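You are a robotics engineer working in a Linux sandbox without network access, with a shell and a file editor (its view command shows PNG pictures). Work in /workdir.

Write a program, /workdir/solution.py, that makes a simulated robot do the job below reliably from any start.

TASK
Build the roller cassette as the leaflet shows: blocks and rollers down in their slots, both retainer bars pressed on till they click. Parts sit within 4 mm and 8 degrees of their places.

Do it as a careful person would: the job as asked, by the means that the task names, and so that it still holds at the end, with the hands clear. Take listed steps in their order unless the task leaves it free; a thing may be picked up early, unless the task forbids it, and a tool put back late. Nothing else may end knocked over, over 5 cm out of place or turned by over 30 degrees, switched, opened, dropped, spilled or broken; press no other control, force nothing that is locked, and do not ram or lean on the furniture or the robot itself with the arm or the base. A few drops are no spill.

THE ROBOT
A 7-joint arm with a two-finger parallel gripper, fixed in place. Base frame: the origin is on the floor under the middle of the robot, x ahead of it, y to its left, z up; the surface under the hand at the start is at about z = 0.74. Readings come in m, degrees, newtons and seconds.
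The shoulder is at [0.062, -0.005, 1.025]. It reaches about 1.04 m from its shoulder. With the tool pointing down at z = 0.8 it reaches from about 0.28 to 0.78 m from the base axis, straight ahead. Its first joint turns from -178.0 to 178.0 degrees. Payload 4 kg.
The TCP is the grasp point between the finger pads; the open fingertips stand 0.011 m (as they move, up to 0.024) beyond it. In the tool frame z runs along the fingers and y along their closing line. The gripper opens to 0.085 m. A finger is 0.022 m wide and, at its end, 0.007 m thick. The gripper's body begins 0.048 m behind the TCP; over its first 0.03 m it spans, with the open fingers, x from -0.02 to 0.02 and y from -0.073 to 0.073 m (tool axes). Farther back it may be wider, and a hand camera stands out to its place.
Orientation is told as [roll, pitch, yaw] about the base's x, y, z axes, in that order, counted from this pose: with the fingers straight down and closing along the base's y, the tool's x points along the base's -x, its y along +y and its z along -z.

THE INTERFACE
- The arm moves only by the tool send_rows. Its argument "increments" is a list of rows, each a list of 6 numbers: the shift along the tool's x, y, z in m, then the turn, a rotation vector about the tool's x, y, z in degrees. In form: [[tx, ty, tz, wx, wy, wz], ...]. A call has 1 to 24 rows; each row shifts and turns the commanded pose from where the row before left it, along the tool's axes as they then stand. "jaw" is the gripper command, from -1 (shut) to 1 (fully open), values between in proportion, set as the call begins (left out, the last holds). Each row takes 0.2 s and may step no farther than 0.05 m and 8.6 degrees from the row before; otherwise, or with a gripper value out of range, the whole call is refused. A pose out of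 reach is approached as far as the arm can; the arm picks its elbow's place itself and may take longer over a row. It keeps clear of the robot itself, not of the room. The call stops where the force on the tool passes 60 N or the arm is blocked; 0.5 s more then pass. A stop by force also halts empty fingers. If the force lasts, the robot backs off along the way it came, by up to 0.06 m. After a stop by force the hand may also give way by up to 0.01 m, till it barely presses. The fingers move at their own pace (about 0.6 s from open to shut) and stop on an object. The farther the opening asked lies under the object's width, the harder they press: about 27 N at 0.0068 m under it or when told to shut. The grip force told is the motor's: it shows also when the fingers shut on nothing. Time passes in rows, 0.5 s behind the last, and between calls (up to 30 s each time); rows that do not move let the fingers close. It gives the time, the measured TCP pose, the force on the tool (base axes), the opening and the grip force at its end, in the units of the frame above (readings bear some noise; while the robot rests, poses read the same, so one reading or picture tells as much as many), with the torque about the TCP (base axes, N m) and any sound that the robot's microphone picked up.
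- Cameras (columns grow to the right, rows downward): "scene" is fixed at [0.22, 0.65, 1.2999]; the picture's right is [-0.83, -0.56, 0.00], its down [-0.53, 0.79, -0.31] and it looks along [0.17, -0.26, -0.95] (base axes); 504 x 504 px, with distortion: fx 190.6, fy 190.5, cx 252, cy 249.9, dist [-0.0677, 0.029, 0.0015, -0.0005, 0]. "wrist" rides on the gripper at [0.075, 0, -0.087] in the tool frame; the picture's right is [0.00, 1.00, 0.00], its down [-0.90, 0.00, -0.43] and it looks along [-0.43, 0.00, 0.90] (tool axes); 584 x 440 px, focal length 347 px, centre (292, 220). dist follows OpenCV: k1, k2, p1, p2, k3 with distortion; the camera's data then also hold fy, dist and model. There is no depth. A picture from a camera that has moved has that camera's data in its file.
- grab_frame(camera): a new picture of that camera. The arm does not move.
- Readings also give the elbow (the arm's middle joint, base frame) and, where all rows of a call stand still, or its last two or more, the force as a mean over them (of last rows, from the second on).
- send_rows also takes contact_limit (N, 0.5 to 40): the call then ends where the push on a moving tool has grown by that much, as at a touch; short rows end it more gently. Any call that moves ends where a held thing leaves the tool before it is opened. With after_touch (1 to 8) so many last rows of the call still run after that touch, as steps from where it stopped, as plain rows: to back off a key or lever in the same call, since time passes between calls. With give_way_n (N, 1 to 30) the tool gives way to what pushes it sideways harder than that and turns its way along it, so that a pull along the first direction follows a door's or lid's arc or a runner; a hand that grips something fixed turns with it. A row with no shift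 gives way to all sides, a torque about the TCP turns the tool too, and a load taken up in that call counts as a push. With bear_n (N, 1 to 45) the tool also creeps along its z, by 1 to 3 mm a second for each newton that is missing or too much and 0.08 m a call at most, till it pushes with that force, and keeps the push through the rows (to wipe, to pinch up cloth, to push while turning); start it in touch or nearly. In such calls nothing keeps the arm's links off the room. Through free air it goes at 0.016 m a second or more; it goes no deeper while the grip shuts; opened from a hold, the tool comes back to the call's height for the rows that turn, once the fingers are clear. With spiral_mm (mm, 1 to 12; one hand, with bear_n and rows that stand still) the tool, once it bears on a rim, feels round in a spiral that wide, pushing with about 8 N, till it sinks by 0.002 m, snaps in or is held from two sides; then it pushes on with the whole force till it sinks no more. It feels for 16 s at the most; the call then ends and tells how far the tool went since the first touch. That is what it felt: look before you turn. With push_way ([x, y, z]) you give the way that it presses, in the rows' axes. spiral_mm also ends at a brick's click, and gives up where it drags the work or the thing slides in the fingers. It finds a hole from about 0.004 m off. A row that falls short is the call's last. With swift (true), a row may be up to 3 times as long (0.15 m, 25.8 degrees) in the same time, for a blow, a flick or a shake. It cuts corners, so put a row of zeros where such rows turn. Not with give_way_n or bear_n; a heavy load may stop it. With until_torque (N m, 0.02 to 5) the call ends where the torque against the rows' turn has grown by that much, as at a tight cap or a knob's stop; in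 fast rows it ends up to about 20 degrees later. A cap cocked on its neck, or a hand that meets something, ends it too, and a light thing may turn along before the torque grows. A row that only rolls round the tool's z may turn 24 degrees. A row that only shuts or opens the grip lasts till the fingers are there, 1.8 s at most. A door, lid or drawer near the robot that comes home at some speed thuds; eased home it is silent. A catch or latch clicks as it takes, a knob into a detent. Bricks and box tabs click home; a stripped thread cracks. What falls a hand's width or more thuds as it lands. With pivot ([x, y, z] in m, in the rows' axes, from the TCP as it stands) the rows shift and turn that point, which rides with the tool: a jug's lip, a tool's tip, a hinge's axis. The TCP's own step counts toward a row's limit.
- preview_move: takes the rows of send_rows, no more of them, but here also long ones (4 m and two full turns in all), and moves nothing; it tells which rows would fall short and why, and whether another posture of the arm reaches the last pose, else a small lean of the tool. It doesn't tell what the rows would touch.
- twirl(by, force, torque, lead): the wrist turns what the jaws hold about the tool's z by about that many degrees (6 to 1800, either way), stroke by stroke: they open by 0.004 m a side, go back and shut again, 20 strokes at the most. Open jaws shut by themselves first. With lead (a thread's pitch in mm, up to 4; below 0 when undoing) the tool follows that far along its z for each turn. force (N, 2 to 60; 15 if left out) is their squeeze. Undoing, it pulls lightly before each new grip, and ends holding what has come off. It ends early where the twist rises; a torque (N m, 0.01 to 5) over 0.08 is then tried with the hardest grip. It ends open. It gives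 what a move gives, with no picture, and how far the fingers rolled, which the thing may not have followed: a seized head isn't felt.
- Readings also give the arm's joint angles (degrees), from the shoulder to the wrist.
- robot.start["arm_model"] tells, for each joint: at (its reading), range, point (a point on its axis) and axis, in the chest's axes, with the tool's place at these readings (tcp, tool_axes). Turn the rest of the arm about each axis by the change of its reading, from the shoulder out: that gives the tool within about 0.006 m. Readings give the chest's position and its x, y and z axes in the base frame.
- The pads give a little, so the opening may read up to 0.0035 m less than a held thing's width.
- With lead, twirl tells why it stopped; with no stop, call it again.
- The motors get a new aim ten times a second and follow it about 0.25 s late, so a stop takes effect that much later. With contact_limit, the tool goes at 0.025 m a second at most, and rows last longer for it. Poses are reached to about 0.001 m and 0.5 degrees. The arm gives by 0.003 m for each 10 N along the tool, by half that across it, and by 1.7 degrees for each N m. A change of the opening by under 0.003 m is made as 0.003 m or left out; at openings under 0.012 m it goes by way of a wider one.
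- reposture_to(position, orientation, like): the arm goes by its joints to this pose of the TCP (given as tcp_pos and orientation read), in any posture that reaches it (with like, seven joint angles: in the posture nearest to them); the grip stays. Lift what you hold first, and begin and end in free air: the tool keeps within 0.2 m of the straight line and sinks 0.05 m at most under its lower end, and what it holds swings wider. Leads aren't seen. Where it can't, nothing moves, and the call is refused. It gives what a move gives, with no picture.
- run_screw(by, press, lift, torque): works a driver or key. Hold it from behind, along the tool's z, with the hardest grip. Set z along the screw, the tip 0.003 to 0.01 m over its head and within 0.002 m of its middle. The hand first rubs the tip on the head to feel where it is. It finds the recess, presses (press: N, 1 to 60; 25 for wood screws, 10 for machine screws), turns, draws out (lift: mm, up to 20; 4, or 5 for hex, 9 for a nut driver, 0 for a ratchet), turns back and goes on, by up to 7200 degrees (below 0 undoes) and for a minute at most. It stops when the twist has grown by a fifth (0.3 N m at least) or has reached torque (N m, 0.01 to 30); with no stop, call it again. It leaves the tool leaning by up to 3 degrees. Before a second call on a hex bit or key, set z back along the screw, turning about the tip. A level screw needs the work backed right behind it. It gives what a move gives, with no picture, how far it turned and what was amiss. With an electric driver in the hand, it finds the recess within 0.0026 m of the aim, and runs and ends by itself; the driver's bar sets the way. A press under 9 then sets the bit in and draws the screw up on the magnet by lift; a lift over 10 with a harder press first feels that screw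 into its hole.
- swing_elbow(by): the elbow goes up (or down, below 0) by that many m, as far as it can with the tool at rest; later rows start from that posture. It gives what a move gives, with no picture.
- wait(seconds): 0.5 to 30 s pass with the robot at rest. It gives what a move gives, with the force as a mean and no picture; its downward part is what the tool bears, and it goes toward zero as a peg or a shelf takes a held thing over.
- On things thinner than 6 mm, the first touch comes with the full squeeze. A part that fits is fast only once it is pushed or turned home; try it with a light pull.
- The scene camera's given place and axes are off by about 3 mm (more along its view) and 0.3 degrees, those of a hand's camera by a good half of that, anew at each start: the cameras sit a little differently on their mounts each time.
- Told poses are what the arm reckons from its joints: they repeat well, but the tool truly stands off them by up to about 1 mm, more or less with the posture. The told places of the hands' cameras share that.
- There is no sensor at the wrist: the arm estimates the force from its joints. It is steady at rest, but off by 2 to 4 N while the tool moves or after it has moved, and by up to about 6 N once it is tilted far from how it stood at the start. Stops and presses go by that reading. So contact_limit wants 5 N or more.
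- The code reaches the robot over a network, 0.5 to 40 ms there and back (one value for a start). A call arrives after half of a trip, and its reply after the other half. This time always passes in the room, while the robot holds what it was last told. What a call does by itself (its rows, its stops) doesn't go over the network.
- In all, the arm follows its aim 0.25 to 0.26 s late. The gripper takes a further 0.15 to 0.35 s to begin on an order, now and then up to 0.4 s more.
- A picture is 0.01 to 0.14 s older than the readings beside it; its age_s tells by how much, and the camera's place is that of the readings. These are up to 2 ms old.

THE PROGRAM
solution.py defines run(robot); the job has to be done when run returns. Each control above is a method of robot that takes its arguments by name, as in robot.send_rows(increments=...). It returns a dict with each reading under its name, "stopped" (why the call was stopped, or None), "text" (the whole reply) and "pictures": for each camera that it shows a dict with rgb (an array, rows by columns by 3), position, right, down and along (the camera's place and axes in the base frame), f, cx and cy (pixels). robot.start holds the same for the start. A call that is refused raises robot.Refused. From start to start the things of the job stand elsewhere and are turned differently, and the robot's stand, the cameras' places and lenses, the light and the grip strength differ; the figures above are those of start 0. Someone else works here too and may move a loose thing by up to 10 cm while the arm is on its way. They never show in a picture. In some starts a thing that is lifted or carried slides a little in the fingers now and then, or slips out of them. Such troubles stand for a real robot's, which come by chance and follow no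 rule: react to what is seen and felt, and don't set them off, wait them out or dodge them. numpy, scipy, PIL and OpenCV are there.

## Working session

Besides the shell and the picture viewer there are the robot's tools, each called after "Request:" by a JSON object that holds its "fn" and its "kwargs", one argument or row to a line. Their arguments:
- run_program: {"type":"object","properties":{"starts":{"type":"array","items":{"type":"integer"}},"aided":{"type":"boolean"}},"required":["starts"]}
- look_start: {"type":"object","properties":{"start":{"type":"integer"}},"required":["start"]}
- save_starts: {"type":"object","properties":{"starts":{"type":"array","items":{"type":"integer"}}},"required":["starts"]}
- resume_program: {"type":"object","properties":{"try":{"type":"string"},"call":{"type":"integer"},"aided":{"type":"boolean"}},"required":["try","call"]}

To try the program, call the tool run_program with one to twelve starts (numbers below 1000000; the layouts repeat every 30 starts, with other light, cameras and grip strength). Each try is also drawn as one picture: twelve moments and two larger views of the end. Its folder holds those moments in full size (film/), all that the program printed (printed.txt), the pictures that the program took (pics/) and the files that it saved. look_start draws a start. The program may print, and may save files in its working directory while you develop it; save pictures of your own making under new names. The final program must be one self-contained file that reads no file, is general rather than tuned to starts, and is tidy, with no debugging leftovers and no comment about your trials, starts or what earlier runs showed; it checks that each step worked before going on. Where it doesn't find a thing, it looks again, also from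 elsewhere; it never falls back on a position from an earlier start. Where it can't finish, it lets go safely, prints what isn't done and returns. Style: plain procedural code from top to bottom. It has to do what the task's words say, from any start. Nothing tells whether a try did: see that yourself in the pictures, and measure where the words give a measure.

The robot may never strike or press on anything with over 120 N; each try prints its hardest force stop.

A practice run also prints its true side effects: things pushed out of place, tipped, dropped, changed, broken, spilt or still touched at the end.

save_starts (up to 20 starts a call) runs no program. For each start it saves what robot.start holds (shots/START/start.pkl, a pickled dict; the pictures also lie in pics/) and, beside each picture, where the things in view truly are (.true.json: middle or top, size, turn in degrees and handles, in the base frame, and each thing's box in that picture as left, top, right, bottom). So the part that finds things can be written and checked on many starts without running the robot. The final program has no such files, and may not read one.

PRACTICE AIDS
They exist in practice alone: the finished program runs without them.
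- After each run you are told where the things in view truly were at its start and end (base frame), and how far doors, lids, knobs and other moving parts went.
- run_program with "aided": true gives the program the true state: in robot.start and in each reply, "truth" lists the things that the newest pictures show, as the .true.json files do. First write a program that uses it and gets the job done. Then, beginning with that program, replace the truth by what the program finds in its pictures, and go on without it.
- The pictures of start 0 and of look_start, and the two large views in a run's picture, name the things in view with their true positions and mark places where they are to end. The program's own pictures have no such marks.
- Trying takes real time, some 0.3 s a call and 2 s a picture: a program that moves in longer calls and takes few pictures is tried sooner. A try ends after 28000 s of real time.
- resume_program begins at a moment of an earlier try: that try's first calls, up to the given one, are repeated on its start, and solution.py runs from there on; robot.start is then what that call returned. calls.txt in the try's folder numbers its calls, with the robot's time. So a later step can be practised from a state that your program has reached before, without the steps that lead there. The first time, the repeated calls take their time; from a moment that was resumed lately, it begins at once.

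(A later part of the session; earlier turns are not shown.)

```bash
cd /workdir && cat src/b_vision.py && cat dbg.py
```

```text
# ---------------------------------------------------------------- pictures

def camera_pose(picture):
    T = pose(*picture["position"])
    T[:3, :3] = Rotation.from_matrix(np.c_[picture["right"], picture["down"], picture["along"]]).as_matrix()
    return T


def make_view(picture, camera, tool=None, gap=None):
    """A picture without distortion, with its place, its edge field and the part that the fingers leave free."""
    f, cx, cy = picture["f"], picture["cx"] - 0.5, picture["cy"] - 0.5
    image = picture["rgb"].astype(np.float32)
    if "dist" in picture:
        lens = np.array([[f, 0, cx], [0, picture["fy"], cy], [0, 0, 1]])
        image = cv2.undistort(image, lens, np.array(picture["dist"], float), None,
                              np.array([[f, 0, cx], [0, f, cy], [0, 0, 1]]))
    image = cv2.GaussianBlur(image, (0, 0), 0.7)
    view = SimpleNamespace(image=image, camera=camera, tool=tool, f=f, centre=np.array([cx, cy]),
                           field=edge_field(image), chance=0.3, inside=np.zeros(image.shape[:2], np.uint8))
    view.inside[4:-4, 4:-4] = 1
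    fingers = np.zeros_like(view.inside)
    for corners in [] if tool is None else finger_slabs(gap):
        outline = project(view, apply(tool, corners)).round().astype(np.int32)
        cv2.fillConvexPoly(fingers, cv2.convexHull(outline), 1)
    view.free = view.inside * (1 - cv2.dilate(fingers, np.ones((5, 5), np.uint8)))
    return view


def gradient_of(image):
    return cv2.Sobel(image, cv2.CV_32F, 1, 0) + 1j * cv2.Sobel(image, cv2.CV_32F, 0, 1)


def edge_field(image):
    """Per pixel, the edge's normal at twice its angle; clear edges have length 1, grain nearly 0."""
    gradient = gradient_of(image)
    power = norm(gradient) ** 2
    field = (gradient ** 2).sum(2) / (power + 6 * np.median(power) + 40)
    return np.dstack([field.real, field.imag]).astype(np.float32)


def altered(original, **changes):
    return SimpleNamespace(**{**vars(original), **changes})


def crisp(view):
    """The view without the soft edges of shadows and highlights."""
    sharpness = norm(gradient_of(view.image)) / np.hypot(norm(gradient_of(cv2.GaussianBlur(view.image, (0, 0), 1.5))), 1)
    return altered(view, field=view.field * np.clip((sharpness[..., None] - 1) / 0.4, 0, 1), chance=0.15)


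def project(view, points):
    local = apply(inverse(view.camera), points)
    return view.centre + view.f * local[..., :2] / np.maximum(local[..., 2:], 1e-3)


def onto_level(view, pixels, z):
    """Where the rays through some pixels meet the level z."""
    flat = (np.asarray(pixels, float) - view.centre) / view.f
    rays = np.concatenate([flat, np.ones_like(flat[..., :1])], -1) @ view.camera[:3, :3].T
    return view.camera[:3, 3] + rays * (z - view.camera[2, 3]) / np.minimum(rays[..., 2:], -1e-3)


def sample(image, pixels, how=cv2.INTER_LINEAR):
    """The image at a table of pixel positions; zero beyond its border."""
    return cv2.remap(image, pixels.astype(np.float32), None, how)


def unmasked(mask, pixels):
    return sample(mask, pixels[None], cv2.INTER_NEAREST)[0] > 0


def behind(faces, points, eye):
    """Tells which points a convex solid hides from the eye."""
    here = faces[:, :3] @ points.T + faces[:, 3:] + 0.05 * MM
    slope = faces[:, :3] @ eye[:, None] + faces[:, 3:] + 0.05 * MM - here
    crossing = -here / np.where(abs(slope) < 1e-12, 1e-12, slope)
    return np.where(slope < 0, crossing, 0).max(0).clip(0) < np.where(slope > 0, crossing, 1).min(0).clip(None, 1)


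def hidden_by(model, points, eye):
    hidden = behind(model.box, points, eye)
    if hidden.any():
        hidden[hidden] = np.any([behind(faces, points[hidden], eye) for faces in model.solids], axis=0)
    return hidden


def visible_edges(view, model, T, others=(), held=False):
    """The model's edge points that the view shows, with their pixels, normals and weights."""
    eye = apply(inverse(T), view.camera[:3, 3])
    points, tangents = [model.points], [model.tangents]
    for a, b, radius in model.rods:
        x = np.arange(a + model.spacing / 2, b, model.spacing)
        for s in SIDES:
            angle = np.arctan2(eye[2], eye[1]) + s * np.arccos(min(1, radius / norm(eye[1:])))
            points.append(np.c_[x, np.tile(radius * np.array([np.cos(angle), np.sin(angle)]), (len(x), 1))])
            tangents.append(np.tile([1.0, 0, 0], (len(x), 1)))
    points, tangents = np.concatenate(points), np.concatenate(tangents)
    world = apply(T, points)
    pixels = project(view, world)
    shown = unmasked(view.inside if held else view.free, pixels) & ~hidden_by(model, points, eye)
    for other in others:
        back = inverse(other.pose)
        shown[shown] = ~hidden_by(other.model, apply(back, world[shown]), apply(back, view.camera[:3, 3]))
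    points, pixels = points[shown], pixels[shown]
    along = project(view, apply(T, points + 0.01 * model.spacing * tangents[shown])) - pixels
    length = norm(along) + 1e-9
    return SimpleNamespace(points=points, pixels=pixels, normals=along[:, ::-1] * [-1, 1] / length[:, None],
                           weights=np.minimum(100 * length / 3, 1))


def agreement(field, edges, shifts):
    """For each shift in pixels, common or one to a point, how well the picture's edges lie along the model's."""
    if edges.weights.sum() < 5:
        return np.zeros(len(shifts))
    nx, ny = edges.normals.T
    wanted = np.c_[nx * nx - ny * ny, 2 * nx * ny] * edges.weights[:, None] / edges.weights.sum()
    return (sample(field, edges.pixels + np.reshape(shifts, (len(shifts), -1, 2))) * wanted).sum((1, 2))


def score(view, model, T, others=(), held=False):
    return agreement(view.field, visible_edges(view, model, T, others, held), [[0, 0]])[0]


def nearest_edges(image, pixels, normals, span):
    """How far along its normal the picture's edge lies from each pixel, and how strong it is."""
    steps = np.arange(-span - 1.5, span + 1.6, 0.5)
    line = pixels[:, None] + steps[None, :, None] * normals[:, None]
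    sideways = (normals[:, ::-1] * [-1, 1])[:, None]
    profile = sum(sample(image, line + k * sideways, cv2.INTER_CUBIC) for k in (-1, 0, 1)) / 3
    slope = norm(profile[:, 2:] - profile[:, :-2])
    before, here, after, steps = slope[:, :-2], slope[:, 1:-1], slope[:, 2:], steps[2:-2]
    merit = ((here >= before) & (here > after)) * np.sqrt(here) * np.exp(-0.5 * (steps / (0.6 * span)) ** 2)
    best = np.arange(len(pixels)), merit.argmax(1)
    bend = np.minimum(before[best] - 2 * here[best] + after[best], -1e-6)
    return steps[best[1]] + 0.25 * (before[best] - after[best]) / bend, here[best] * (merit[best] > 0)


def edge_marks(view, model, T, others, held, span):
    """The model's edge points in a view, with how far off the picture's edge lies and how far that is trusted."""
    marks = visible_edges(view, model, T, others, held)
    marks.view, marks.offsets, marks.trust = view, np.zeros(len(marks.points)), np.zeros(len(marks.points))
    if len(marks.points) >= 10:
        marks.offsets, strength = nearest_edges(view.image, marks.pixels, marks.normals, span)
        marks.trust = marks.weights * np.clip((strength - 2) / 10, 0, 1) ** 2
    return marks


def misses(marked, T):
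    return np.concatenate([((project(m.view, apply(T, m.points)) - m.pixels) * m.normals).sum(1) - m.offsets
                           for m in marked])


def fit(views, model, start, freedom, others=(), held=False, spans=(4, 3, 2, 1.5, 1.5)):
    """Draws a pose onto the edges in some views.

    freedom tells how far it may be expected to lie from start: mm along, then degrees about its own axes.
    """
    scale = np.array(freedom, float) * [MM, MM, MM, 1, 1, 1]
    x = np.zeros(6)
    for span in spans:
        marked = [edge_marks(view, model, start @ screw(x * scale), others, held, span) for view in views]
        trust = np.concatenate([marks.trust for marks in marked])
        for _ in range(2):
            r = misses(marked, start @ screw(x * scale))
            J = np.stack([(misses(marked, start @ screw((x + 1e-3 * e) * scale)) - r) / 1e-3 for e in np.eye(6)], 1)
            w = trust / (1 + (r / (0.3 * span)) ** 2)
            x = x - np.linalg.solve(J.T @ (J * w[:, None]) + np.eye(6), J.T @ (w * r) + x)
    return start @ screw(x * scale)


def calibrate(view, gap):
    """The camera's true place on the tool, from the edges of the wide open finger pads."""
    y = gap / 2 / MM
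    lines = [((11, 6.6, -24), (11, 6.6, -13), 8), ((11, 1.53, -24), (11, 1.53, 7.5), 20),
             ((11, 2.1, -24.85), (11, 6, -24.85), 6), ((11, 2.1, 9.1), (11, 6, 9.1), 6),
             ((-10.9, 0, -8), (-10.9, 0, 6), 12), ((11, 6.6, 4), (11, 6.6, 8), 5)]
    points, tangents = [], []
    for (a, b, count), s in product(lines, SIDES):
        a, b = (np.add(end, [0, y, 0]) * [1, s, 1] * MM for end in (a, b))
        points += list(np.linspace(a, b, count))
        tangents += [(b - a) / norm(b - a)] * count
    pads = solid_model([PALM], points=np.array(points), tangents=np.array(tangents), rods=[], spacing=2 * MM)
    tries = [fit([view], pads, view.tool @ pose(x, 0, z), (2, 2, 2, 0.15, 0.15, 0.15), held=True,
                 spans=(8, 6, 4, 3, 2, 1.5, 1.5)) for x, z in product((-2 * MM, 0, 2 * MM), repeat=2)]
    seen = max(tries, key=lambda T: score(view, pads, T, held=True))
    return inverse(seen) @ view.camera, score(view, pads, seen, held=True)


# ---------------------------------------------------------------- finding the large things

def level_field(views, z, x, y):
    """The edges of some views as they would lie on the level z, over a grid."""
    total, count = 0, 0
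    for view in views:
        pixels = project(view, np.dstack([x, y, np.full_like(x, z)]))
        free = sample(view.free, pixels, cv2.INTER_NEAREST)
        field = sample(view.field, pixels)
        normal = np.sqrt(field[..., 0] + 1j * field[..., 1])
        by_y, by_x = np.gradient(pixels, axis=(0, 1))
        on_level = sum(axis * (normal.real * g[..., 0] + normal.imag * g[..., 1])
                       for axis, g in ((1, by_x), (1j, by_y)))
        total = total + free * (on_level * abs(normal) / (abs(on_level) + 1e-9)) ** 2
        count = count + free
    return gaussian_filter(total / np.maximum(count, 1), 1.3).astype(np.complex64)


def rectangle(x, y, z):
    corners = [(x[0], y[0]), (x[1], y[0]), (x[1], y[1]), (x[0], y[1])]
    return [(corners[i], corners[(i + 1) % 4], z) for i in range(4)]


def long_lines(kind, rise):
    """The outline of a bar or a roller that lies level, some mm above the table."""
    if kind == "retainer bar":
        return rectangle((-8, 8), (-49.8, 49.8), rise + 11) + rectangle((-7.4, 7.4), (-24.6, 24.6), rise + 18)
    (_, half, thick), (_, end, thin) = MODELS[kind].rods[:2] / MM
    z = rise + thick
    shafts = [((half * s, thin * q), (end * s, thin * q), z) for s, q in product(SIDES, SIDES)]
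    return rectangle((-half, half), (-thick, thick), z) + shafts


# The level lines (from, to, height) by which each large thing is sought.
SIGNATURES = {
    "frame": rectangle((-110, 110), (-60, 60), 9) + [
        line for s, q in product(SIDES, SIDES) for y, z in (((30, 50), 84), ((4, 12), 84), ((12, 30), 13))
        for line in 2 * rectangle((80 * s, 90 * s), (y[0] * q, y[1] * q), z)],
    "cradle": [((x, -132), (x, 132), 31) for x in (-91, -83, 83, 91)] + [
        line for y, r in zip(CRADLE_SEATS, (12, 12, 12, 12, 23)) for line in 2 * rectangle((-55, 55), (y - r, y + r), 31)],
    "leaflet": [((-213, y / 2), (213, y / 2), round(2 + 0.866 * y)) for y in (0, 0, 9, 92, 176, 259, 305)] + [
        ((x, y / 2 - 10), (x, y / 2 + 10), round(2 + 0.866 * y)) for x in (-213, -68, 68, 213) for y in (9, 92, 176, 259)],
}


def seek_large(views, lines, table, middle, within, yaws, count=6):
    """The likeliest poses of a pattern of lines on the table, within some distance of a point."""
    cell, size = 3.5 * MM, 64 * int((within + 0.25) / 0.112 + 0.8)
    steps = (np.arange(2 * size) - size) * cell / 2
    x, y = np.meshgrid(middle[0] + steps, middle[1] + steps)
    spectra = {z: fft2(level_field(views, table + z * MM, x, y)[::2, ::2]) for z in {z for _, _, z in lines}}
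    found = []
    allowed = np.hypot(x - middle[0], y - middle[1])[::2, ::2] < within
    for yaw in yaws:
        kernels = {z: np.zeros((size, size), np.complex64) for z in spectra}
        for a, b, z in lines:
            a, b = (complex(*end) * np.exp(1j * np.radians(yaw)) * MM / cell for end in (a, b))
            parts = int(abs(b - a) * 2) + 1
            spots = a + (b - a) * (np.arange(parts) + 0.5) / parts
            np.add.at(kernels[z], (spots.imag.round().astype(int), spots.real.round().astype(int)),
                      -(b - a) ** 2 / abs(b - a) / parts)
        votes = ifft2(sum(spectra[z] * fft2(kernels[z]).conj() for z in spectra)).real * allowed
        row, column = np.unravel_index(votes.argmax(), votes.shape)
        found.append((votes.max(), pose(middle[0] + steps[2 * column], middle[1] + steps[2 * row], table, yaw)))
    best = []
    for _, T in sorted(found, key=lambda entry: -entry[0]):
        if all(apart(T, U) > 0.01 or abs(step_between(T, U)[5]) > 8 for U in best):
            best.append(T)
    return best[:count]


import pickle as _pickle, time as _time, sys as _sys
_n = [0]; _truth = [None]
_log = open('log.txt', 'w', buffering=1)
_print = print
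def print(*a):
    _print(*a, file=_log)
    if str(a[0]).startswith(('Not', 'The')): _print(*a)
def _f(T): return '(%.4f %.4f %.4f y%.1f)' % (*T[:3, 3], heading(T[:3, 0]))
def _v(x, n=1): return '[' + ' '.join('%.*f' % (n, a) for a in x) + ']'
def _s(x): return _v(np.r_[x[:3] * 1e3, x[3:]])
def look(job):
    reply = job.robot.grab_frame(camera="wrist")
    picture = reply["pictures"]["wrist"]
    _n[0] += 1; _truth[0] = reply.get('truth')
    if isinstance(_truth[0], dict): _truth[0] = _truth[0].get('things')
    tag = _sys._getframe(1).f_code.co_name
    with open('v%03d.pkl' % _n[0], 'wb') as f:
        _pickle.dump(dict(picture=picture, tool=job.tool, mount=job.mount, gap=job.reading["finger_gap"], tag=tag, table=job.table,
            truth=reply.get('truth'), held=vars(job.held) if job.held else None, placed=job.placed, shoulder=job.shoulder,
            frame=job.frame.pose if job.frame else None,
            things=[(t.kind, t.pose) for t in all_things(job)]), f)
    print('  look v%03d %s t=%.0f' % (_n[0], tag, job.reading['time_s']))
    return make_view(picture, job.tool @ job.mount, job.tool, job.reading["finger_gap"])
_follow = follow
_calls = [0]
def follow(job, poses, **o):
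    who = _sys._getframe(1).f_code.co_name
    if INJECT and job.held: _inject(job, who, poses, _sys._getframe(2).f_code.co_name)
    try: ok = _follow(job, poses, **o)
    except Dropped:
        print('    DROPPED in', who, _sys._getframe(2).f_code.co_name, _f(job.tool), 'gap%.1f' % (job.reading['finger_gap'] * 1e3), job.reading.get('heard'), (job.reading['stopped'] or '')[:80]); raise
    r = job.reading
    snd = {k: v for k, v in r.items() if 'sound' in k or 'hear' in k}
    if not ok or (who in ('lower', 'set_jaw') and _sys._getframe(2).f_code.co_name != 'travel') or any(snd.values()) or norm(r['contact_force']) > 8 or (job.held and abs(r['finger_gap'] - job.held.width) > .003):
        print('    %s ok=%d t=%.1f miss%s F%s gap%.1f %s %s' % (who, ok, r['time_s'], _s(step_between(poses[-1], job.tool)), _v(r['contact_force']), r['finger_gap'] * 1e3, (r['stopped'] or '').replace('the force on the tool changed by as much as was asked; the commanded pose now lies on the row\'s line, as far along as the tool got', 'touch'), snd or ''))
        if 'click' in r['text'] or 'thud' in r['text'] or (not ok and not r['stopped']): print('    TEXT', r['text'].replace('\n', ' | '))
    return ok
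_survey = survey
def survey(job):
    _survey(job)
    for t in all_things(job): print('  ', t.kind, _f(t.pose), '%.2f' % t.seen_from)
_take = take
def take(job, part, grip):
    print(' take', part.kind, _f(part.pose), 'up%.1f r%.3f' % (part.pose[2, 2], radius(job, part.pose)), 'ax%d p%d r%d' % (grip.axis, grip.pitch, grip.roll), 'tw%.0f' % twist(job, pick_pose(job, part, grip)))
    ok = _take(job, part, grip)
    if not ok: print(' TAKE FAILED')
    return ok
_mh = measure_hold
def measure_hold(job, view):
    before = job.held.offset.copy()
    q = _mh(job, view)
    D = job.held.offset @ inverse(before); c = middle_of(thing(job.held.kind, before))
    extra = ''
    if _truth[0]:
        m = middle_of(in_hand(job)[0]); t = min(_truth[0], key=lambda t: norm(np.array(t['centre']) - m))
        extra = 'ERR' + _v(job.tool[:3, :3].T @ (m - t['centre']) * 1e3)
    print('    hold %s q%.2f d%s rot%s %s' % (job.held.kind[:3], q, _v((apply(D, c) - c) * 1e3), _v(Rotation.from_matrix(D[:3, :3]).as_rotvec(degrees=True)), extra))
    return q
_lf = locate_frame
def locate_frame(job, view, hand):
    before = job.frame.pose.copy()
    ok = _lf(job, view, hand)
    print('    frame ok=%d q%.2f d%s' % (ok, score(view, job.frame.model, job.frame.pose, assembled(job) + list(hand)), _s(step_between(before, job.frame.pose))))
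    return ok
_release = release
def release(job):
    print('    release at', _s(step_between(job.frame.pose, job.tool @ job.held.offset)))
    _release(job)
_np = note_parts
def note_parts(job, view, *a, **k):
    before = [(p, p.pose.copy()) for p in job.loose]
    _np(job, view, *a, **k)
    for p, T in before:
        if not any(p is q for q in job.loose): print('    GONE', p.kind, _f(T))
    for q in job.loose:
        if not any(p is q for p, _ in before): print('    NEW', q.kind, _f(q.pose), 'up%.1f q%.2f' % (q.pose[2, 2], getattr(q, 'quality', 0)))
_pd = put_down
def put_down(job, *a):
    print(' put_down'); return _pd(job, *a)
_ins = insert
def insert(job, seat):
    print(' insert', job.held.kind, _f(seat), 'r%.3f' % radius(job, job.frame.pose @ seat))
    ok = _ins(job, seat)
    print(' -> inserted' if ok else ' -> INSERT FAILED')
    return ok
_sits = sits
def sits(job, kind, seat):
    global fit
    f0, last = fit, []
    def fit(views, model, start, freedom, others=(), *a, **k):
        T = f0(views, model, start, freedom, others, *a, **k); last[:] = [score(unexplained(views[0], others), model, T, others), step_between(start, T)]; return T
    try: ok = _sits(job, kind, seat)
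    finally: fit = f0
    print('    sits=%d %s q%.2f d%s' % (ok, kind, last[0], _s(last[1])))
    return ok
_search = search
def search(job, kind, wanted):
    print(' SEARCH', kind, wanted, len(parts_of(job, kind)))
    _search(job, kind, wanted)
    print(' SEARCH done')
_nf = note_fallen
def note_fallen(job, views, kind, wanted):
    before = list(job.loose); t0 = _time.process_time()
    out = _nf(job, views, kind, wanted)
    print('    note_fallen %.1fs' % (_time.process_time() - t0), *[_v(s, 3) for s in out[:2]])
    for q in job.loose:
        if not any(p is q for p in before): print('    FALLEN', q.kind, _f(q.pose), _v(middle_of(q), 4), 'up%.1f q%.2f ev%.0f' % (q.pose[2, 2], q.quality, q.evidence))
    return out
_rp = review_parts
def review_parts(job, view):
    before = list(job.loose)
    _rp(job, view)
    if _sys._getframe(1).f_code.co_name != 'note_parts':
        for p in before:
            if not any(p is q for q in job.loose): print('    GONE', p.kind, _f(p.pose))
_cal = calibrate
def calibrate(view, gap):
    out = _cal(view, gap); print('calibrate q%.2f' % out[1], _s(step_between(inverse(view.tool) @ view.camera, out[0]))); return out
_cp = choose_plan
def choose_plan(job, kind, seat):
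    t0 = _time.process_time(); plan = _cp(job, kind, seat)
    print(' plan %.1fs %s' % (_time.process_time() - t0, 'NONE' if plan is None else 'seat' if plan.seat is not None else 'TABLE')); return plan
_rl = review_large
def review_large(job, views):
    before = [t.pose.copy() for t in (job.frame, job.cradle)]
    _rl(job, views)
    for t, T in zip((job.frame, job.cradle), before):
        if not np.allclose(t.pose, T): print('    LARGE MOVED', t.kind, _s(step_between(T, t.pose)))
_rng = [None]; _dropped = {}
def _inject(job, who, poses, outer):
    if _rng[0] is None: _rng[0] = np.random.default_rng(int(job.robot.start['pictures']['wrist']['rgb'].sum()) % 100000 + SEED)
    rng, kind = _rng[0], job.held.kind
    chance = INJECT.get(kind, 0) * (1 if who == 'travel' else 0.12 if who == 'move' else 0)
    if _dropped.get(kind, 0) >= MOST or rng.random() >= chance: return
    _dropped[kind] = _dropped.get(kind, 0) + 1
    k = int(rng.integers(0, len(poses))) + 1
    near = [i + 1 for i, T in enumerate(poses) if (abs(apply(inverse(job.frame.pose), T[:3, 3])[:2]) < [.135, .085]).all()]
    if near and rng.random() < .6: k = near[int(rng.integers(0, len(near)))]
    for a in range(0, k, 24):
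        if not send(job, poses[a:min(k, a + 24)]): return
    print('    INJECT drop', kind, 'in', who, outer, _f(job.tool))
    send(job, [job.aim], jaw=jaw_for(job.held.width + 0.008)); send(job, [job.aim] * 2)
    send(job, [job.aim], jaw=-1)
    print('    DROPPED (injected)')
    raise Dropped
INJECT = {}; SEED = 0; MOST = 2
```

```bash
cd /workdir && cat src/d_know.py src/e_plan.py
```

```text
# ---------------------------------------------------------------- keeping track of things

def assembled(job):
    return [thing(kind, job.frame.pose @ seat) for kind, seat in job.placed]


def in_hand(job):
    return [thing(job.held.kind, job.tool @ job.held.offset)] if job.held else []


def all_things(job, but=None):
    things = [job.frame, job.cradle, job.leaflet] + assembled(job) + job.loose
    return [item for item in things if item is not None and item is not but]


def parts_of(job, kind):
    """The loose parts of a kind that have been seen from two places, the nearest to the frame first."""
    parts = [part for part in job.loose if part.kind == kind and part.sure]
    return sorted(parts, key=lambda part: apart(part.pose, job.frame.pose))


def forget(job, part):
    job.loose = [other for other in job.loose if other is not part]
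    job.last_seen[part.kind] = middle_of(part)[:2]


def off_ground(job, points):
    """How far points lie outside the area where things stood at first. Beyond it may be an edge or a wall."""
    return (np.asarray(points)[..., :2] @ job.ground.equations[:, :2].T + job.ground.equations[:, 2]).max(-1)


def ground_spots(job, step, margin):
    ranges = [np.arange(low - 0.2, high + 0.2, step) for low, high in zip(job.ground.min_bound, job.ground.max_bound)]
    spots = np.array(list(product(*ranges)))
    return spots[off_ground(job, spots) < margin]


def shown_share(view, item, others=()):
    """How much of a thing's edges the view shows, of those that face the camera."""
    middle = middle_of(item) - view.camera[:3, 3]
    aimed = altered(view, free=np.ones_like(view.free), f=view.f / 3,
                    camera=turned(view.camera, rotation_onto(view.camera[:3, 2], middle), view.camera[:3, 3]))
    whole = len(visible_edges(aimed, item.model, item.pose).points)
    return len(visible_edges(view, item.model, item.pose, others).points) / max(whole, 1)


def find_large(job, views, kind, middle, within, yaws, others=()):
    options = []
    for T in seek_large(views, SIGNATURES[kind], job.table, middle, within, yaws):
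        view = max(views, key=lambda view: visible_edges(view, MODELS[kind], T).weights.sum())
        T = fit([view], MODELS[kind], T, ON_TABLE, others, spans=(6, 5, 4, 3, 2, 1.5, 1.5))
        item = thing(kind, pose(*T[:2, 3], job.table, heading(T[:3, 0])))
        options.append((evidence(view, item, others), item))
    merit, item = max(options, key=lambda option: option[0])
    return item if merit > 10 else None


def review_large(job, views):
    """Follows the frame or the cradle, with what lies in it, if the views show that it has been moved."""
    for item in (job.frame, job.cradle):
        others = all_things(job, item) + in_hand(job)
        view = max(views, key=lambda view: shown_share(view, item, others))
        if shown_share(view, item, others) > 0.3 and score(view, item.model, item.pose, others) < 0.25:
            yaws = heading(item.pose[:3, 0]) + np.arange(-60, 60, 2)
            found = find_large(job, views, item.kind, item.pose[:2, 3], 0.15, yaws, in_hand(job))
            if found:
                for part in job.loose:
                    if (abs(apply(inverse(item.pose), middle_of(part))[:2]) < item.model.high[:2]).all():
                        part.pose = found.pose @ inverse(item.pose) @ part.pose
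                item.pose = found.pose


def shine(views, roller):
    """How bright a roller's body gets in some views, against the pictures as a whole."""
    points = apply(roller.pose, MM * np.array(list(product(range(-45, 46, 5), range(-7, 8, 2), [0]))))
    shades = []
    for view in views:
        pixels = project(view, points)
        greens = sample(view.image, pixels[None])[0, unmasked(view.free, pixels), 1]
        shades += list(greens / np.median(view.image[..., 1]))
    return np.percentile(shades or [0], 80)


def cradle_rollers(job, views):
    """The rollers in the cradle: the thick roll in the end seat, and of the rest the darker two are rubber."""
    rollers = [thing("metal roller", job.cradle.pose @ pose(0, y * MM, 0.030)) for y in CRADLE_SEATS]
    by_shade = sorted(rollers[:4], key=lambda roller: shine(views, roller))
    kinds = ["rubber roller"] * 2 + ["metal roller"] * 2 + ["adhesive roll"]
    return [thing(kind, roller.pose, seen_from=0.25) for kind, roller in zip(kinds, by_shade + rollers[4:])]


def review_parts(job, view):
    """Corrects the loose parts that a view shows, and forgets those that it should show and doesn't."""
    eye = view.camera[:3, 3]
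    for part in list(job.loose):
        others = all_things(job, part) + in_hand(job)
        distance = norm(middle_of(part) - eye)
        if distance > 0.62 or shown_share(view, part, others) < 0.6:
            continue
        roller = family(part.kind) == "roller"
        yaws = (0, -10, 10) if family(part.kind) == "block" else (0, -2, 2, -4, 4)
        seen = match_lying(crisp(view) if roller else view, part, yaws, others)
        if seen.quality > (0.25 if roller else 0.38):
            part.sure = part.sure or norm(eye - part.first_eye) > 0.1
            if distance < max(part.seen_from, 0.25):
                part.pose, part.seen_from = seen.pose, distance
        elif distance < min(max(1.2 * part.seen_from, 0.3), 0.5):
            forget(job, part)


def stands_free(job, part):
    """Tells whether a part's middle lies clear of all the known things."""
    return clearance(middle_of(part)[None], all_things(job)) > (0.002 if part.sure else 0.008)


def note_parts(job, view):
    """Brings the list of loose parts up to date with a view."""
    review_parts(job, view)
    for part in standing_parts(view, job.table, all_things(job) + in_hand(job)):
        part.sure, part.first_eye = False, view.camera[:3, 3]
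        part.seen_from = norm(middle_of(part) - part.first_eye)
        if stands_free(job, part):
            job.loose.append(part)


def survey(job):
    """Finds the frame, the cradle, the leaflet and the loose parts."""
    picture = job.robot.start["pictures"]["scene"]
    scene = make_view(picture, camera_pose(picture))
    middle = onto_level(scene, scene.centre, job.table)
    cradle = seek_large([scene], SIGNATURES["cradle"], job.table, middle, 0.5, np.arange(0, 360, 2))[0]
    first, views = bearing(job, cradle), []
    middle = station(job, first - 20, 0.5, 0, 0)[:2, 3]
    for offsets, facing in (((18, -7, -32, -57), -90), ((-57, -35, -13, 9, 31), 90)):
        for offset in offsets:
            travel(job, station(job, first + offset, 0.56, 0.33, facing), jaw=1)
            views.append(look(job))
        job.frame = find_large(job, views, "frame", middle, 0.45, np.arange(0, 180, 2))
        job.cradle = find_large(job, views, "cradle", middle, 0.5, np.arange(0, 360, 2))
        if job.frame and job.cradle:
            break
    else:
        raise Unfinished("the frame or the cradle was not found")
    direction = bearing(job, job.frame.pose)
    for offset in (0, -25, 25):
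        job.leaflet = find_large(job, views, "leaflet", station(job, direction, 0.8, 0, 0)[:2, 3], 0.3,
                                 direction - 90 + np.arange(-50, 50, 1.5))
        if job.leaflet:
            break
        travel(job, station(job, direction + offset, 0.55, 0.3, 180))
        views.append(look(job))
    job.loose = cradle_rollers(job, views)
    for view in views:
        note_parts(job, view)
    for view in views:
        review_parts(job, view)
    sure = [item for item in [job.frame, job.cradle] + job.loose if item.sure]
    job.ground = ConvexHull(np.concatenate([corners_of(item)[:, :2] for item in sure]))


def look_round(job, spot, height):
    """Two views of a spot from opposite sides. The hand stays over the known ground and off the leaflet."""
    centre = job.frame.pose[:2, 3]
    way = np.linspace(spot, centre, 40)
    above = pose(*way[np.argmax(off_ground(job, way) < -0.03)])
    distance = min(radius(job, above), 0.6)
    aside = spot - station(job, bearing(job, above), distance, 0, 0)[:2, 3]
    turn = 90 if norm(aside) < 0.05 else np.clip((heading(aside) - bearing(job, above) + 90) % 180, 25, 155)
    views = []
    for facing in sorted((turn - 180, turn), key=lambda facing: abs(wrap(facing + 180) - twist(job, job.tool))):
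        T = within_reach(job, station(job, bearing(job, above), distance, height + 0.4 * min(norm(aside), 0.25), facing))
        while clearance(apply(T, hand_points(0.085)), all_things(job)) < 0.015:
            T = drawn_in(job, pose(z=0.01) @ T, 0.01)
        travel(job, T, **({} if job.held else {"jaw": 1}))
        views.append(look(job))
    review_large(job, views)
    return views


def note_fallen(job, views, kind, wanted):
    """Adds parts of a kind that two views show, however and on whatever they lie. Tells where more might be."""
    doubtful = []
    for part in fallen_parts(views, kind, job.table, all_things(job)):
        if family(kind) == "roller":
            part.pose = unrolled(part.pose)
            if (shine(views, part) < 0.55) != (kind == "rubber roller"):
                continue
        if not stands_free(job, part) or len(parts_of(job, kind)) >= wanted:
            continue
        if part.quality > 0.3 and part.evidence > 55 or part.quality > 0.25 and part.evidence > 100:
            part.seen_from = norm(middle_of(part) - views[0].camera[:3, 3])
            job.loose.append(part)
        else:
            doubtful.append(middle_of(part)[:2])
    return doubtful


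def search(job, kind, wanted):
    """Looks for missing parts of a kind: closely where one was last seen or glimpsed, else all over the table."""
    likely = [job.last_seen.pop(kind)] if kind in job.last_seen else []
    likely += [middle_of(part)[:2] for part in job.loose if part.kind == kind and not part.sure]
    near, checked = likely[0] if likely else job.tool[:2, 3], []
    others = sorted(ground_spots(job, 0.19, 0.16), key=lambda spot: norm(spot - near))
    while likely or others:
        checked += likely[:1]
        views = look_round(job, likely.pop(0), 0.17) if likely else look_round(job, others.pop(0), 0.22)
        for view in views:
            review_parts(job, view)
        if len(parts_of(job, kind)) < wanted:
            doubtful = note_fallen(job, views, kind, wanted)
            likely += [spot for spot in doubtful if all(norm(spot - other) > 0.04 for other in checked + likely)][:1]
        for view in views:
            note_parts(job, view)
        if len(parts_of(job, kind)) >= wanted:
            return
    raise Unfinished(f"a {kind} was not found")


def locate_frame(job, view, others):
    """Fits the frame anew. Tells whether it still stands about where it did."""
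    others, model = assembled(job) + others, job.frame.model
    tries = [fit([view], model, job.frame.pose, (5, 5, 0.01, 0.01, 0.01, 3), others, spans=spans)
             for spans in ((8, 6, 4, 3, 2, 1.5, 1.5), (3, 2, 1.5, 1.5))]
    T = max(tries, key=lambda T: score(view, model, T, others))
    if score(view, model, T, others) < 0.25:
        return False
    job.frame.pose = pose(*T[:2, 3], job.table, heading(T[:3, 0]))
    return True


def measure_hold(job, view):
    """Fits the held part between the fingers, where it may have slid or swung. Tells how well it was seen."""
    held = job.held
    part = thing(held.kind, job.tool @ held.first_offset)
    fingers = SimpleNamespace(pose=job.tool, model=solid_model(finger_slabs(held.width)))
    along_tool = abs(held.offset[:3, :3].T)
    freedom = np.r_[along_tool @ [0.4, 0.4, 0.6], along_tool @ [0.4, 1, 0.6]]

    def slid(sinks, swings, sides=(0,)):
        swung = [turned(part.pose, swing * job.tool[:3, 1], middle_of(part)) for swing in swings]
        return [pose(*(job.tool[:3, 0] * side - [0, 0, sink]) * MM) @ T for sink, side, T in product(sinks, sides, swung)]

    # The camera judges distance poorly, so a change of place is believed only where it explains the picture better.
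    swings = range(-42, 43, 7) if family(part.kind) == "block" else range(-6, 7, 3)
    guesses = [([part.pose, job.tool @ held.offset], 0), (slid(range(-4, 23), swings), 0.04),
               (slid(range(-2, 21, 2), swings, np.arange(-12, 13, 1.5)), 0.08)]
    if family(part.kind) == "block":
        guesses.append((slid((0, 4, 8, 12), range(50, 311, 10), range(-12, 13, 2)), 0.14))
    seen, merit = None, -np.inf
    for starts, doubt in guesses:
        if merit + doubt < 0.72:
            option = match(view, part.kind, starts, 0, freedom, [fingers], True)
            if option.quality - doubt > merit:
                seen, merit = option, option.quality - doubt
    held.offset = inverse(job.tool) @ seen.pose
    return seen.quality


# ---------------------------------------------------------------- planning grips

# The hand's body, its camera and the wrist, in the tool's axes.
HAND = [slab((-40, 40), (-45, 45), (-200, -66)), slab((40, 110), (-30, 30), (-130, -75)),
        slab((-50, 50), (-50, 50), (-370, -200))]
FINGER_PLAY = 0.006
HOVER = 0.065


def surface_points(corners, spacing=0.005):
    counts = [int(norm(corners[k] - corners[0]) / spacing) + 2 for k in (1, 3, 4)]
    grid = np.array(list(product(*(np.linspace(0, 1, count) for count in counts))))
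    u, v, w = grid[((grid == 0) | (grid == 1)).any(1)].T
    weights = np.array([(1 - u) * (1 - v), u * (1 - v), u * v, (1 - u) * v])
    return np.r_[weights * (1 - w), weights * w].T @ corners


@cache
def hand_points(gap):
    return np.concatenate([surface_points(corners) for corners in finger_slabs(gap) + [PALM]]
                          + [surface_points(corners, 0.008) for corners in HAND])


def is_upright(part):
    return family(part.kind) == "roller" or part.pose[2, 2] > 0.75


def grips(part, pitches, rolls=(0,), yaws=(0,), shifts=(0,), play=FINGER_PLAY):
    """The ways to close the fingers across a part, with the tool leaning, askew and some mm off its middle."""
    roller = family(part.kind) == "roller"
    size, middle = part.model.high - part.model.low, (part.model.high + part.model.low) / 2
    level = [axis for axis in range(3) if axis != abs(part.pose[2, :3]).argmax()]
    return [SimpleNamespace(axis=axis, side=side, pitch=pitch, roll=roll, yaw=yaw, width=size[axis],
                            opening=size[axis] + 2 * play + 0.35 * MM * abs(yaw),
                            point=middle + shift * MM * np.eye(3)[along], depth=0.010 if roller else 0.007,
                            cost=abs(pitch) + abs(roll) * (0.5 if roller else 3) + 2 * abs(yaw) + 3 * abs(shift))
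            for (axis, along), side, pitch, roll, yaw, shift
            in product((level, level[::-1]), SIDES, pitches, rolls, yaws, shifts) if size[axis] < 0.05]


def pick_pose(job, part, grip):
    """Where the tool takes a part: the pads' ends round its middle, as low as what it lies on allows."""
    closing, up = grip.side * part.pose[:3, grip.axis], top_axis(part.pose)
    T = pose(*apply(part.pose, grip.point))
    T[:3, :3] = np.c_[np.cross(closing, up), closing, up]
    T = T @ pose(yaw=grip.yaw, roll=grip.roll) @ pose(pitch=grip.pitch) @ DOWN
    T = T @ pose(z=grip.depth - fingertip(grip.width))
    fingers = np.concatenate(finger_slabs(grip.width) + finger_slabs(grip.opening))
    floor = job.table if family(part.kind) == "roller" else max(job.table, corners_of(part)[:, 2].min())
    return pose(z=max(0, floor + 0.0023 - apply(T, fingers)[:, 2].min())) @ T


def hold(part, grip, pick):
    """The part as the tool holds it, once it lies flat against the pads and midway between them."""
    flat = turned(part.pose, rotation_onto(grip.side * part.pose[:3, grip.axis], pick[:3, 1]), middle_of(part))
    offset = inverse(pick) @ flat
    offset[1, 3] -= middle_of(thing(part.kind, offset))[1]
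    return SimpleNamespace(kind=part.kind, width=grip.width, offset=offset, first_offset=offset)


def awkwardness(job, T):
    """What a tool pose costs for nearing a joint's stop or leaving the known ground; infinite where it won't do."""
    swivel, bend, turn = wrist_angles(job, T)
    tip, camera, wrist = off_ground(job, apply(T, [[0, 0, 0], [0.11, 0, -0.1], [0, 0, -WRIST]]))
    overhang = max(0, max(camera, wrist + 0.05) - max(tip, 0))
    if swivel > 100 or not 10 < bend < 108 or abs(turn) > 160 or overhang > 0.125:
        return np.inf
    if stretch(job, pose(z=0.012) @ T) > ARM_REACH + MM:
        return np.inf
    return 0.1 * max(0, abs(turn) - 100) + 40 * overhang


def pick_cost(job, part, grip):
    """How awkward a grip is to take, and more so where it has failed before."""
    pick = pick_pose(job, part, grip)
    hover = pick @ pose(z=-HOVER)
    if stretch(job, hover) > ARM_REACH + 2 * MM or wrist_angles(job, hover)[1] > 110:
        return np.inf
    failures = sum(apart(pick, T) < 0.015 and norm(step_between(pick, T)[3:]) < 10 for T in job.failed_picks)
    return awkwardness(job, pick) + 60 * failures


def room_to_pick(job, part, grip):
    pick, points = pick_pose(job, part, grip), hand_points(grip.opening)
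    if apply(pick, np.concatenate(HAND))[:, 2].min() < job.table + 0.008:
        return 0
    hover = pick @ pose(z=-HOVER)
    return min(clearance(apply(T, points), all_things(job, part))
               for T in (pick, pick @ pose(z=-HOVER / 2), hover, pose(z=0.04) @ hover))


def best_plan(options, room):
    """The cheapest option, counting a lack of room as a cost too."""
    best, least = None, np.inf
    for option in sorted(options, key=lambda option: option.cost):
        if option.cost >= least:
            break
        space = room(option)
        cost = option.cost + 3 * max(0, 7 - space / MM)
        if space > 1.5 * MM and cost < least:
            best, least = option, cost
    return best


def plan_for_seat(job, part, seat):
    """A grip that takes an upright part where it lies and fits it into its seat, if there is one."""
    roller, options = family(part.kind) == "roller", []
    for grip in grips(part, range(-24, 25, 3) if roller else (-6, -3, 0, 3, 6), range(-24, 25, 4) if roller else (0,)):
        pick, to_pick = pick_pose(job, part, grip), pick_cost(job, part, grip)
        if grip.axis != int(roller) or to_pick == np.inf:
            continue
        for half_turn in (0, 180):
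            goal = seat @ pose(yaw=half_turn)
            T = job.frame.pose @ goal @ inverse(hold(part, grip, pick).offset)
            reachable = leaned(job, pose(z=0.024) @ T)
            cost = grip.cost + to_pick + awkwardness(job, pose(z=-0.012) @ reachable)
            cost += 3 * angle_between(T[:3, 2], reachable[:3, 2]) + 0.01 * abs(twist(job, T) - twist(job, pick))
            options.append(SimpleNamespace(part=part, grip=grip, seat=goal, tool=T, cost=cost))

    def room(option):
        points = apply(option.tool, hand_points(option.grip.width + 0.005))
        at_seat = clearance(points, all_things(job, part))
        return min(at_seat + 2 * MM, room_to_pick(job, part, option.grip)) if at_seat > 0 else 0

    return best_plan(options, room)


def laid_down(job, part):
    """The part as it comes to rest on the table."""
    T = unrolled(part.pose) if family(part.kind) == "roller" else part.pose
    T = turned(T, rotation_onto(top_axis(T), [0, 0, 1]), middle_of(part))
    return thing(part.kind, pose(z=job.table - corners_of(thing(part.kind, T))[:, 2].min()) @ T)


def tipping_plans(job, part):
    """The grips with which a fallen part is tipped about the fingers' closing line toward upright."""
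    tips = [(grip, tip) for pitch, tip in ((-35, 90), (55, -90), (-35, 70), (35, -70))
            for grip in grips(part, [pitch])]
    if family(part.kind) == "bar":
        # A bar on its side is taken by the ends of its rib, and tipped till it drops onto its base.
        tips = [(altered(grip, axis=1, width=0.0492, opening=0.0612, point=[0, 0, 0.0235]), 58)
                for grip in grips(part, [0])]
    plans = []
    for grip, tip in tips:
        flat = laid_down(job, part).pose
        rest = turned(flat, tip * grip.side * flat[:3, grip.axis], flat[:3, 3])
        cost = 90 - abs(tip) + pick_cost(job, part, grip)
        if rest[2, 2] > flat[2, 2] + 0.5 and cost < np.inf:
            plans.append(SimpleNamespace(part=part, grip=grip, seat=None, rest=rest, cost=cost))
    return plans


def free_spots(job, part, count=8):
    """Open places on the known ground within easy reach, each with a cost for how near other things stand."""
    spots = ground_spots(job, 0.01, -0.02)
    spots = spots[abs(norm(spots - job.shoulder[:2]) - 0.51) < 0.15]
    space = np.full(len(spots), 0.09)
    for item in all_things(job, part):
        corners = corners_of(item)
        outline = ConvexHull(corners[:, :2]).equations
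        tallness = min(corners[:, 2].max() - job.table, 0.09)
        space = np.minimum(space, (spots @ outline[:, :2].T + outline[:, 2]).max(1) - 0.6 * tallness)
    costs = 20 * norm(spots - part.pose[:2, 3]) - 1000 * space
    chosen = []
    for index in np.argsort(costs):
        if len(chosen) < count and all(norm(spots[index] - spot) > 0.05 for spot, _ in chosen):
            chosen.append((spots[index], costs[index]))
    return chosen


def put_pose(job, part, held, rest, anyhow=False):
    """Where the tool sets a held part down, resting as told; unless anyhow, so that it can be taken on from there."""
    box = apply(held.offset, surface_points(slab(*zip(part.model.low / MM, part.model.high / MM))))
    points, options = np.r_[hand_points(held.width + 2 * FINGER_PLAY), box], []
    for (spot, cost), yaw in product(free_spots(job, part), range(0, 360, 15)):
        T = pose(yaw=yaw) @ rest
        T = pose(*spot - middle_of(thing(part.kind, T))[:2]) @ T @ inverse(held.offset)
        T = pose(z=job.table - apply(T, points)[:, 2].min()) @ T
        cost += awkwardness(job, T) + 0.02 * abs(twist(job, T) - twist(job, job.tool))
        options.append(SimpleNamespace(tool=T, cost=cost))

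    def room(option):
        laid = laid_down(job, thing(part.kind, option.tool @ held.offset))
        space = min(clearance(apply(T, points), all_things(job, part)) for T in (option.tool, pose(z=0.04) @ option.tool))
        if anyhow:
            return space - 0.005
        if space < 0.008 or apply(option.tool, box)[:, 2].min() > job.table + 0.008:
            return 0
        elsewhere = altered(job, loose=[other for other in job.loose if other is not part])
        onward = is_upright(laid) or any(room_to_pick(elsewhere, laid, plan.grip) > 0.004
                                         for plan in tipping_plans(job, laid))
        return space - 0.005 if onward else 0

    best = best_plan(options, room)
    return None if best is None else best.tool


def plan_for_table(job, part):
    """A grip that brings a part to an open place within easy reach, tipping it toward upright if it has fallen."""
    options = [] if is_upright(part) else tipping_plans(job, part)
    if family(part.kind) == "roller":
        ways = grips(part, range(-24, 25, 12), range(-40, 41, 8), shifts=(0, -18, 18), play=0.003)
        ways += [altered(grip, opening=grip.width + 0.002, depth=0.005, cost=grip.cost + 60) for grip in ways]
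    else:
        askew = (0, -20, 20) if family(part.kind) == "block" else (0,)
        ways = grips(part, range(-30, 31, 10), range(-16, 17, 8), askew, (0, -6, 6), play=0.003)
    for grip in ways:
        cost = 200 + grip.cost + pick_cost(job, part, grip)
        options.append(SimpleNamespace(part=part, grip=grip, seat=None, rest=laid_down(job, part).pose, cost=cost))

    def room(option):
        space = room_to_pick(job, part, option.grip)
        held = hold(part, option.grip, pick_pose(job, part, option.grip))
        return space if space > 1.5 * MM and put_pose(job, part, held, option.rest) is not None else 0

    return best_plan(options, room)


def choose_plan(job, kind, seat):
    """Prefers a part that can go straight into the seat, unless another has fallen into the frame."""
    parts = parts_of(job, kind)
    in_frame = [part for part in parts if (abs(apply(inverse(job.frame.pose), middle_of(part))) < [0.11, 0.06, 1]).all()]
    for group in (in_frame, parts):
        for part in filter(is_upright, group):
            if plan := plan_for_seat(job, part, seat):
                return plan
        for part in group:
            if plan := plan_for_table(job, part):
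                return plan
    return None
```

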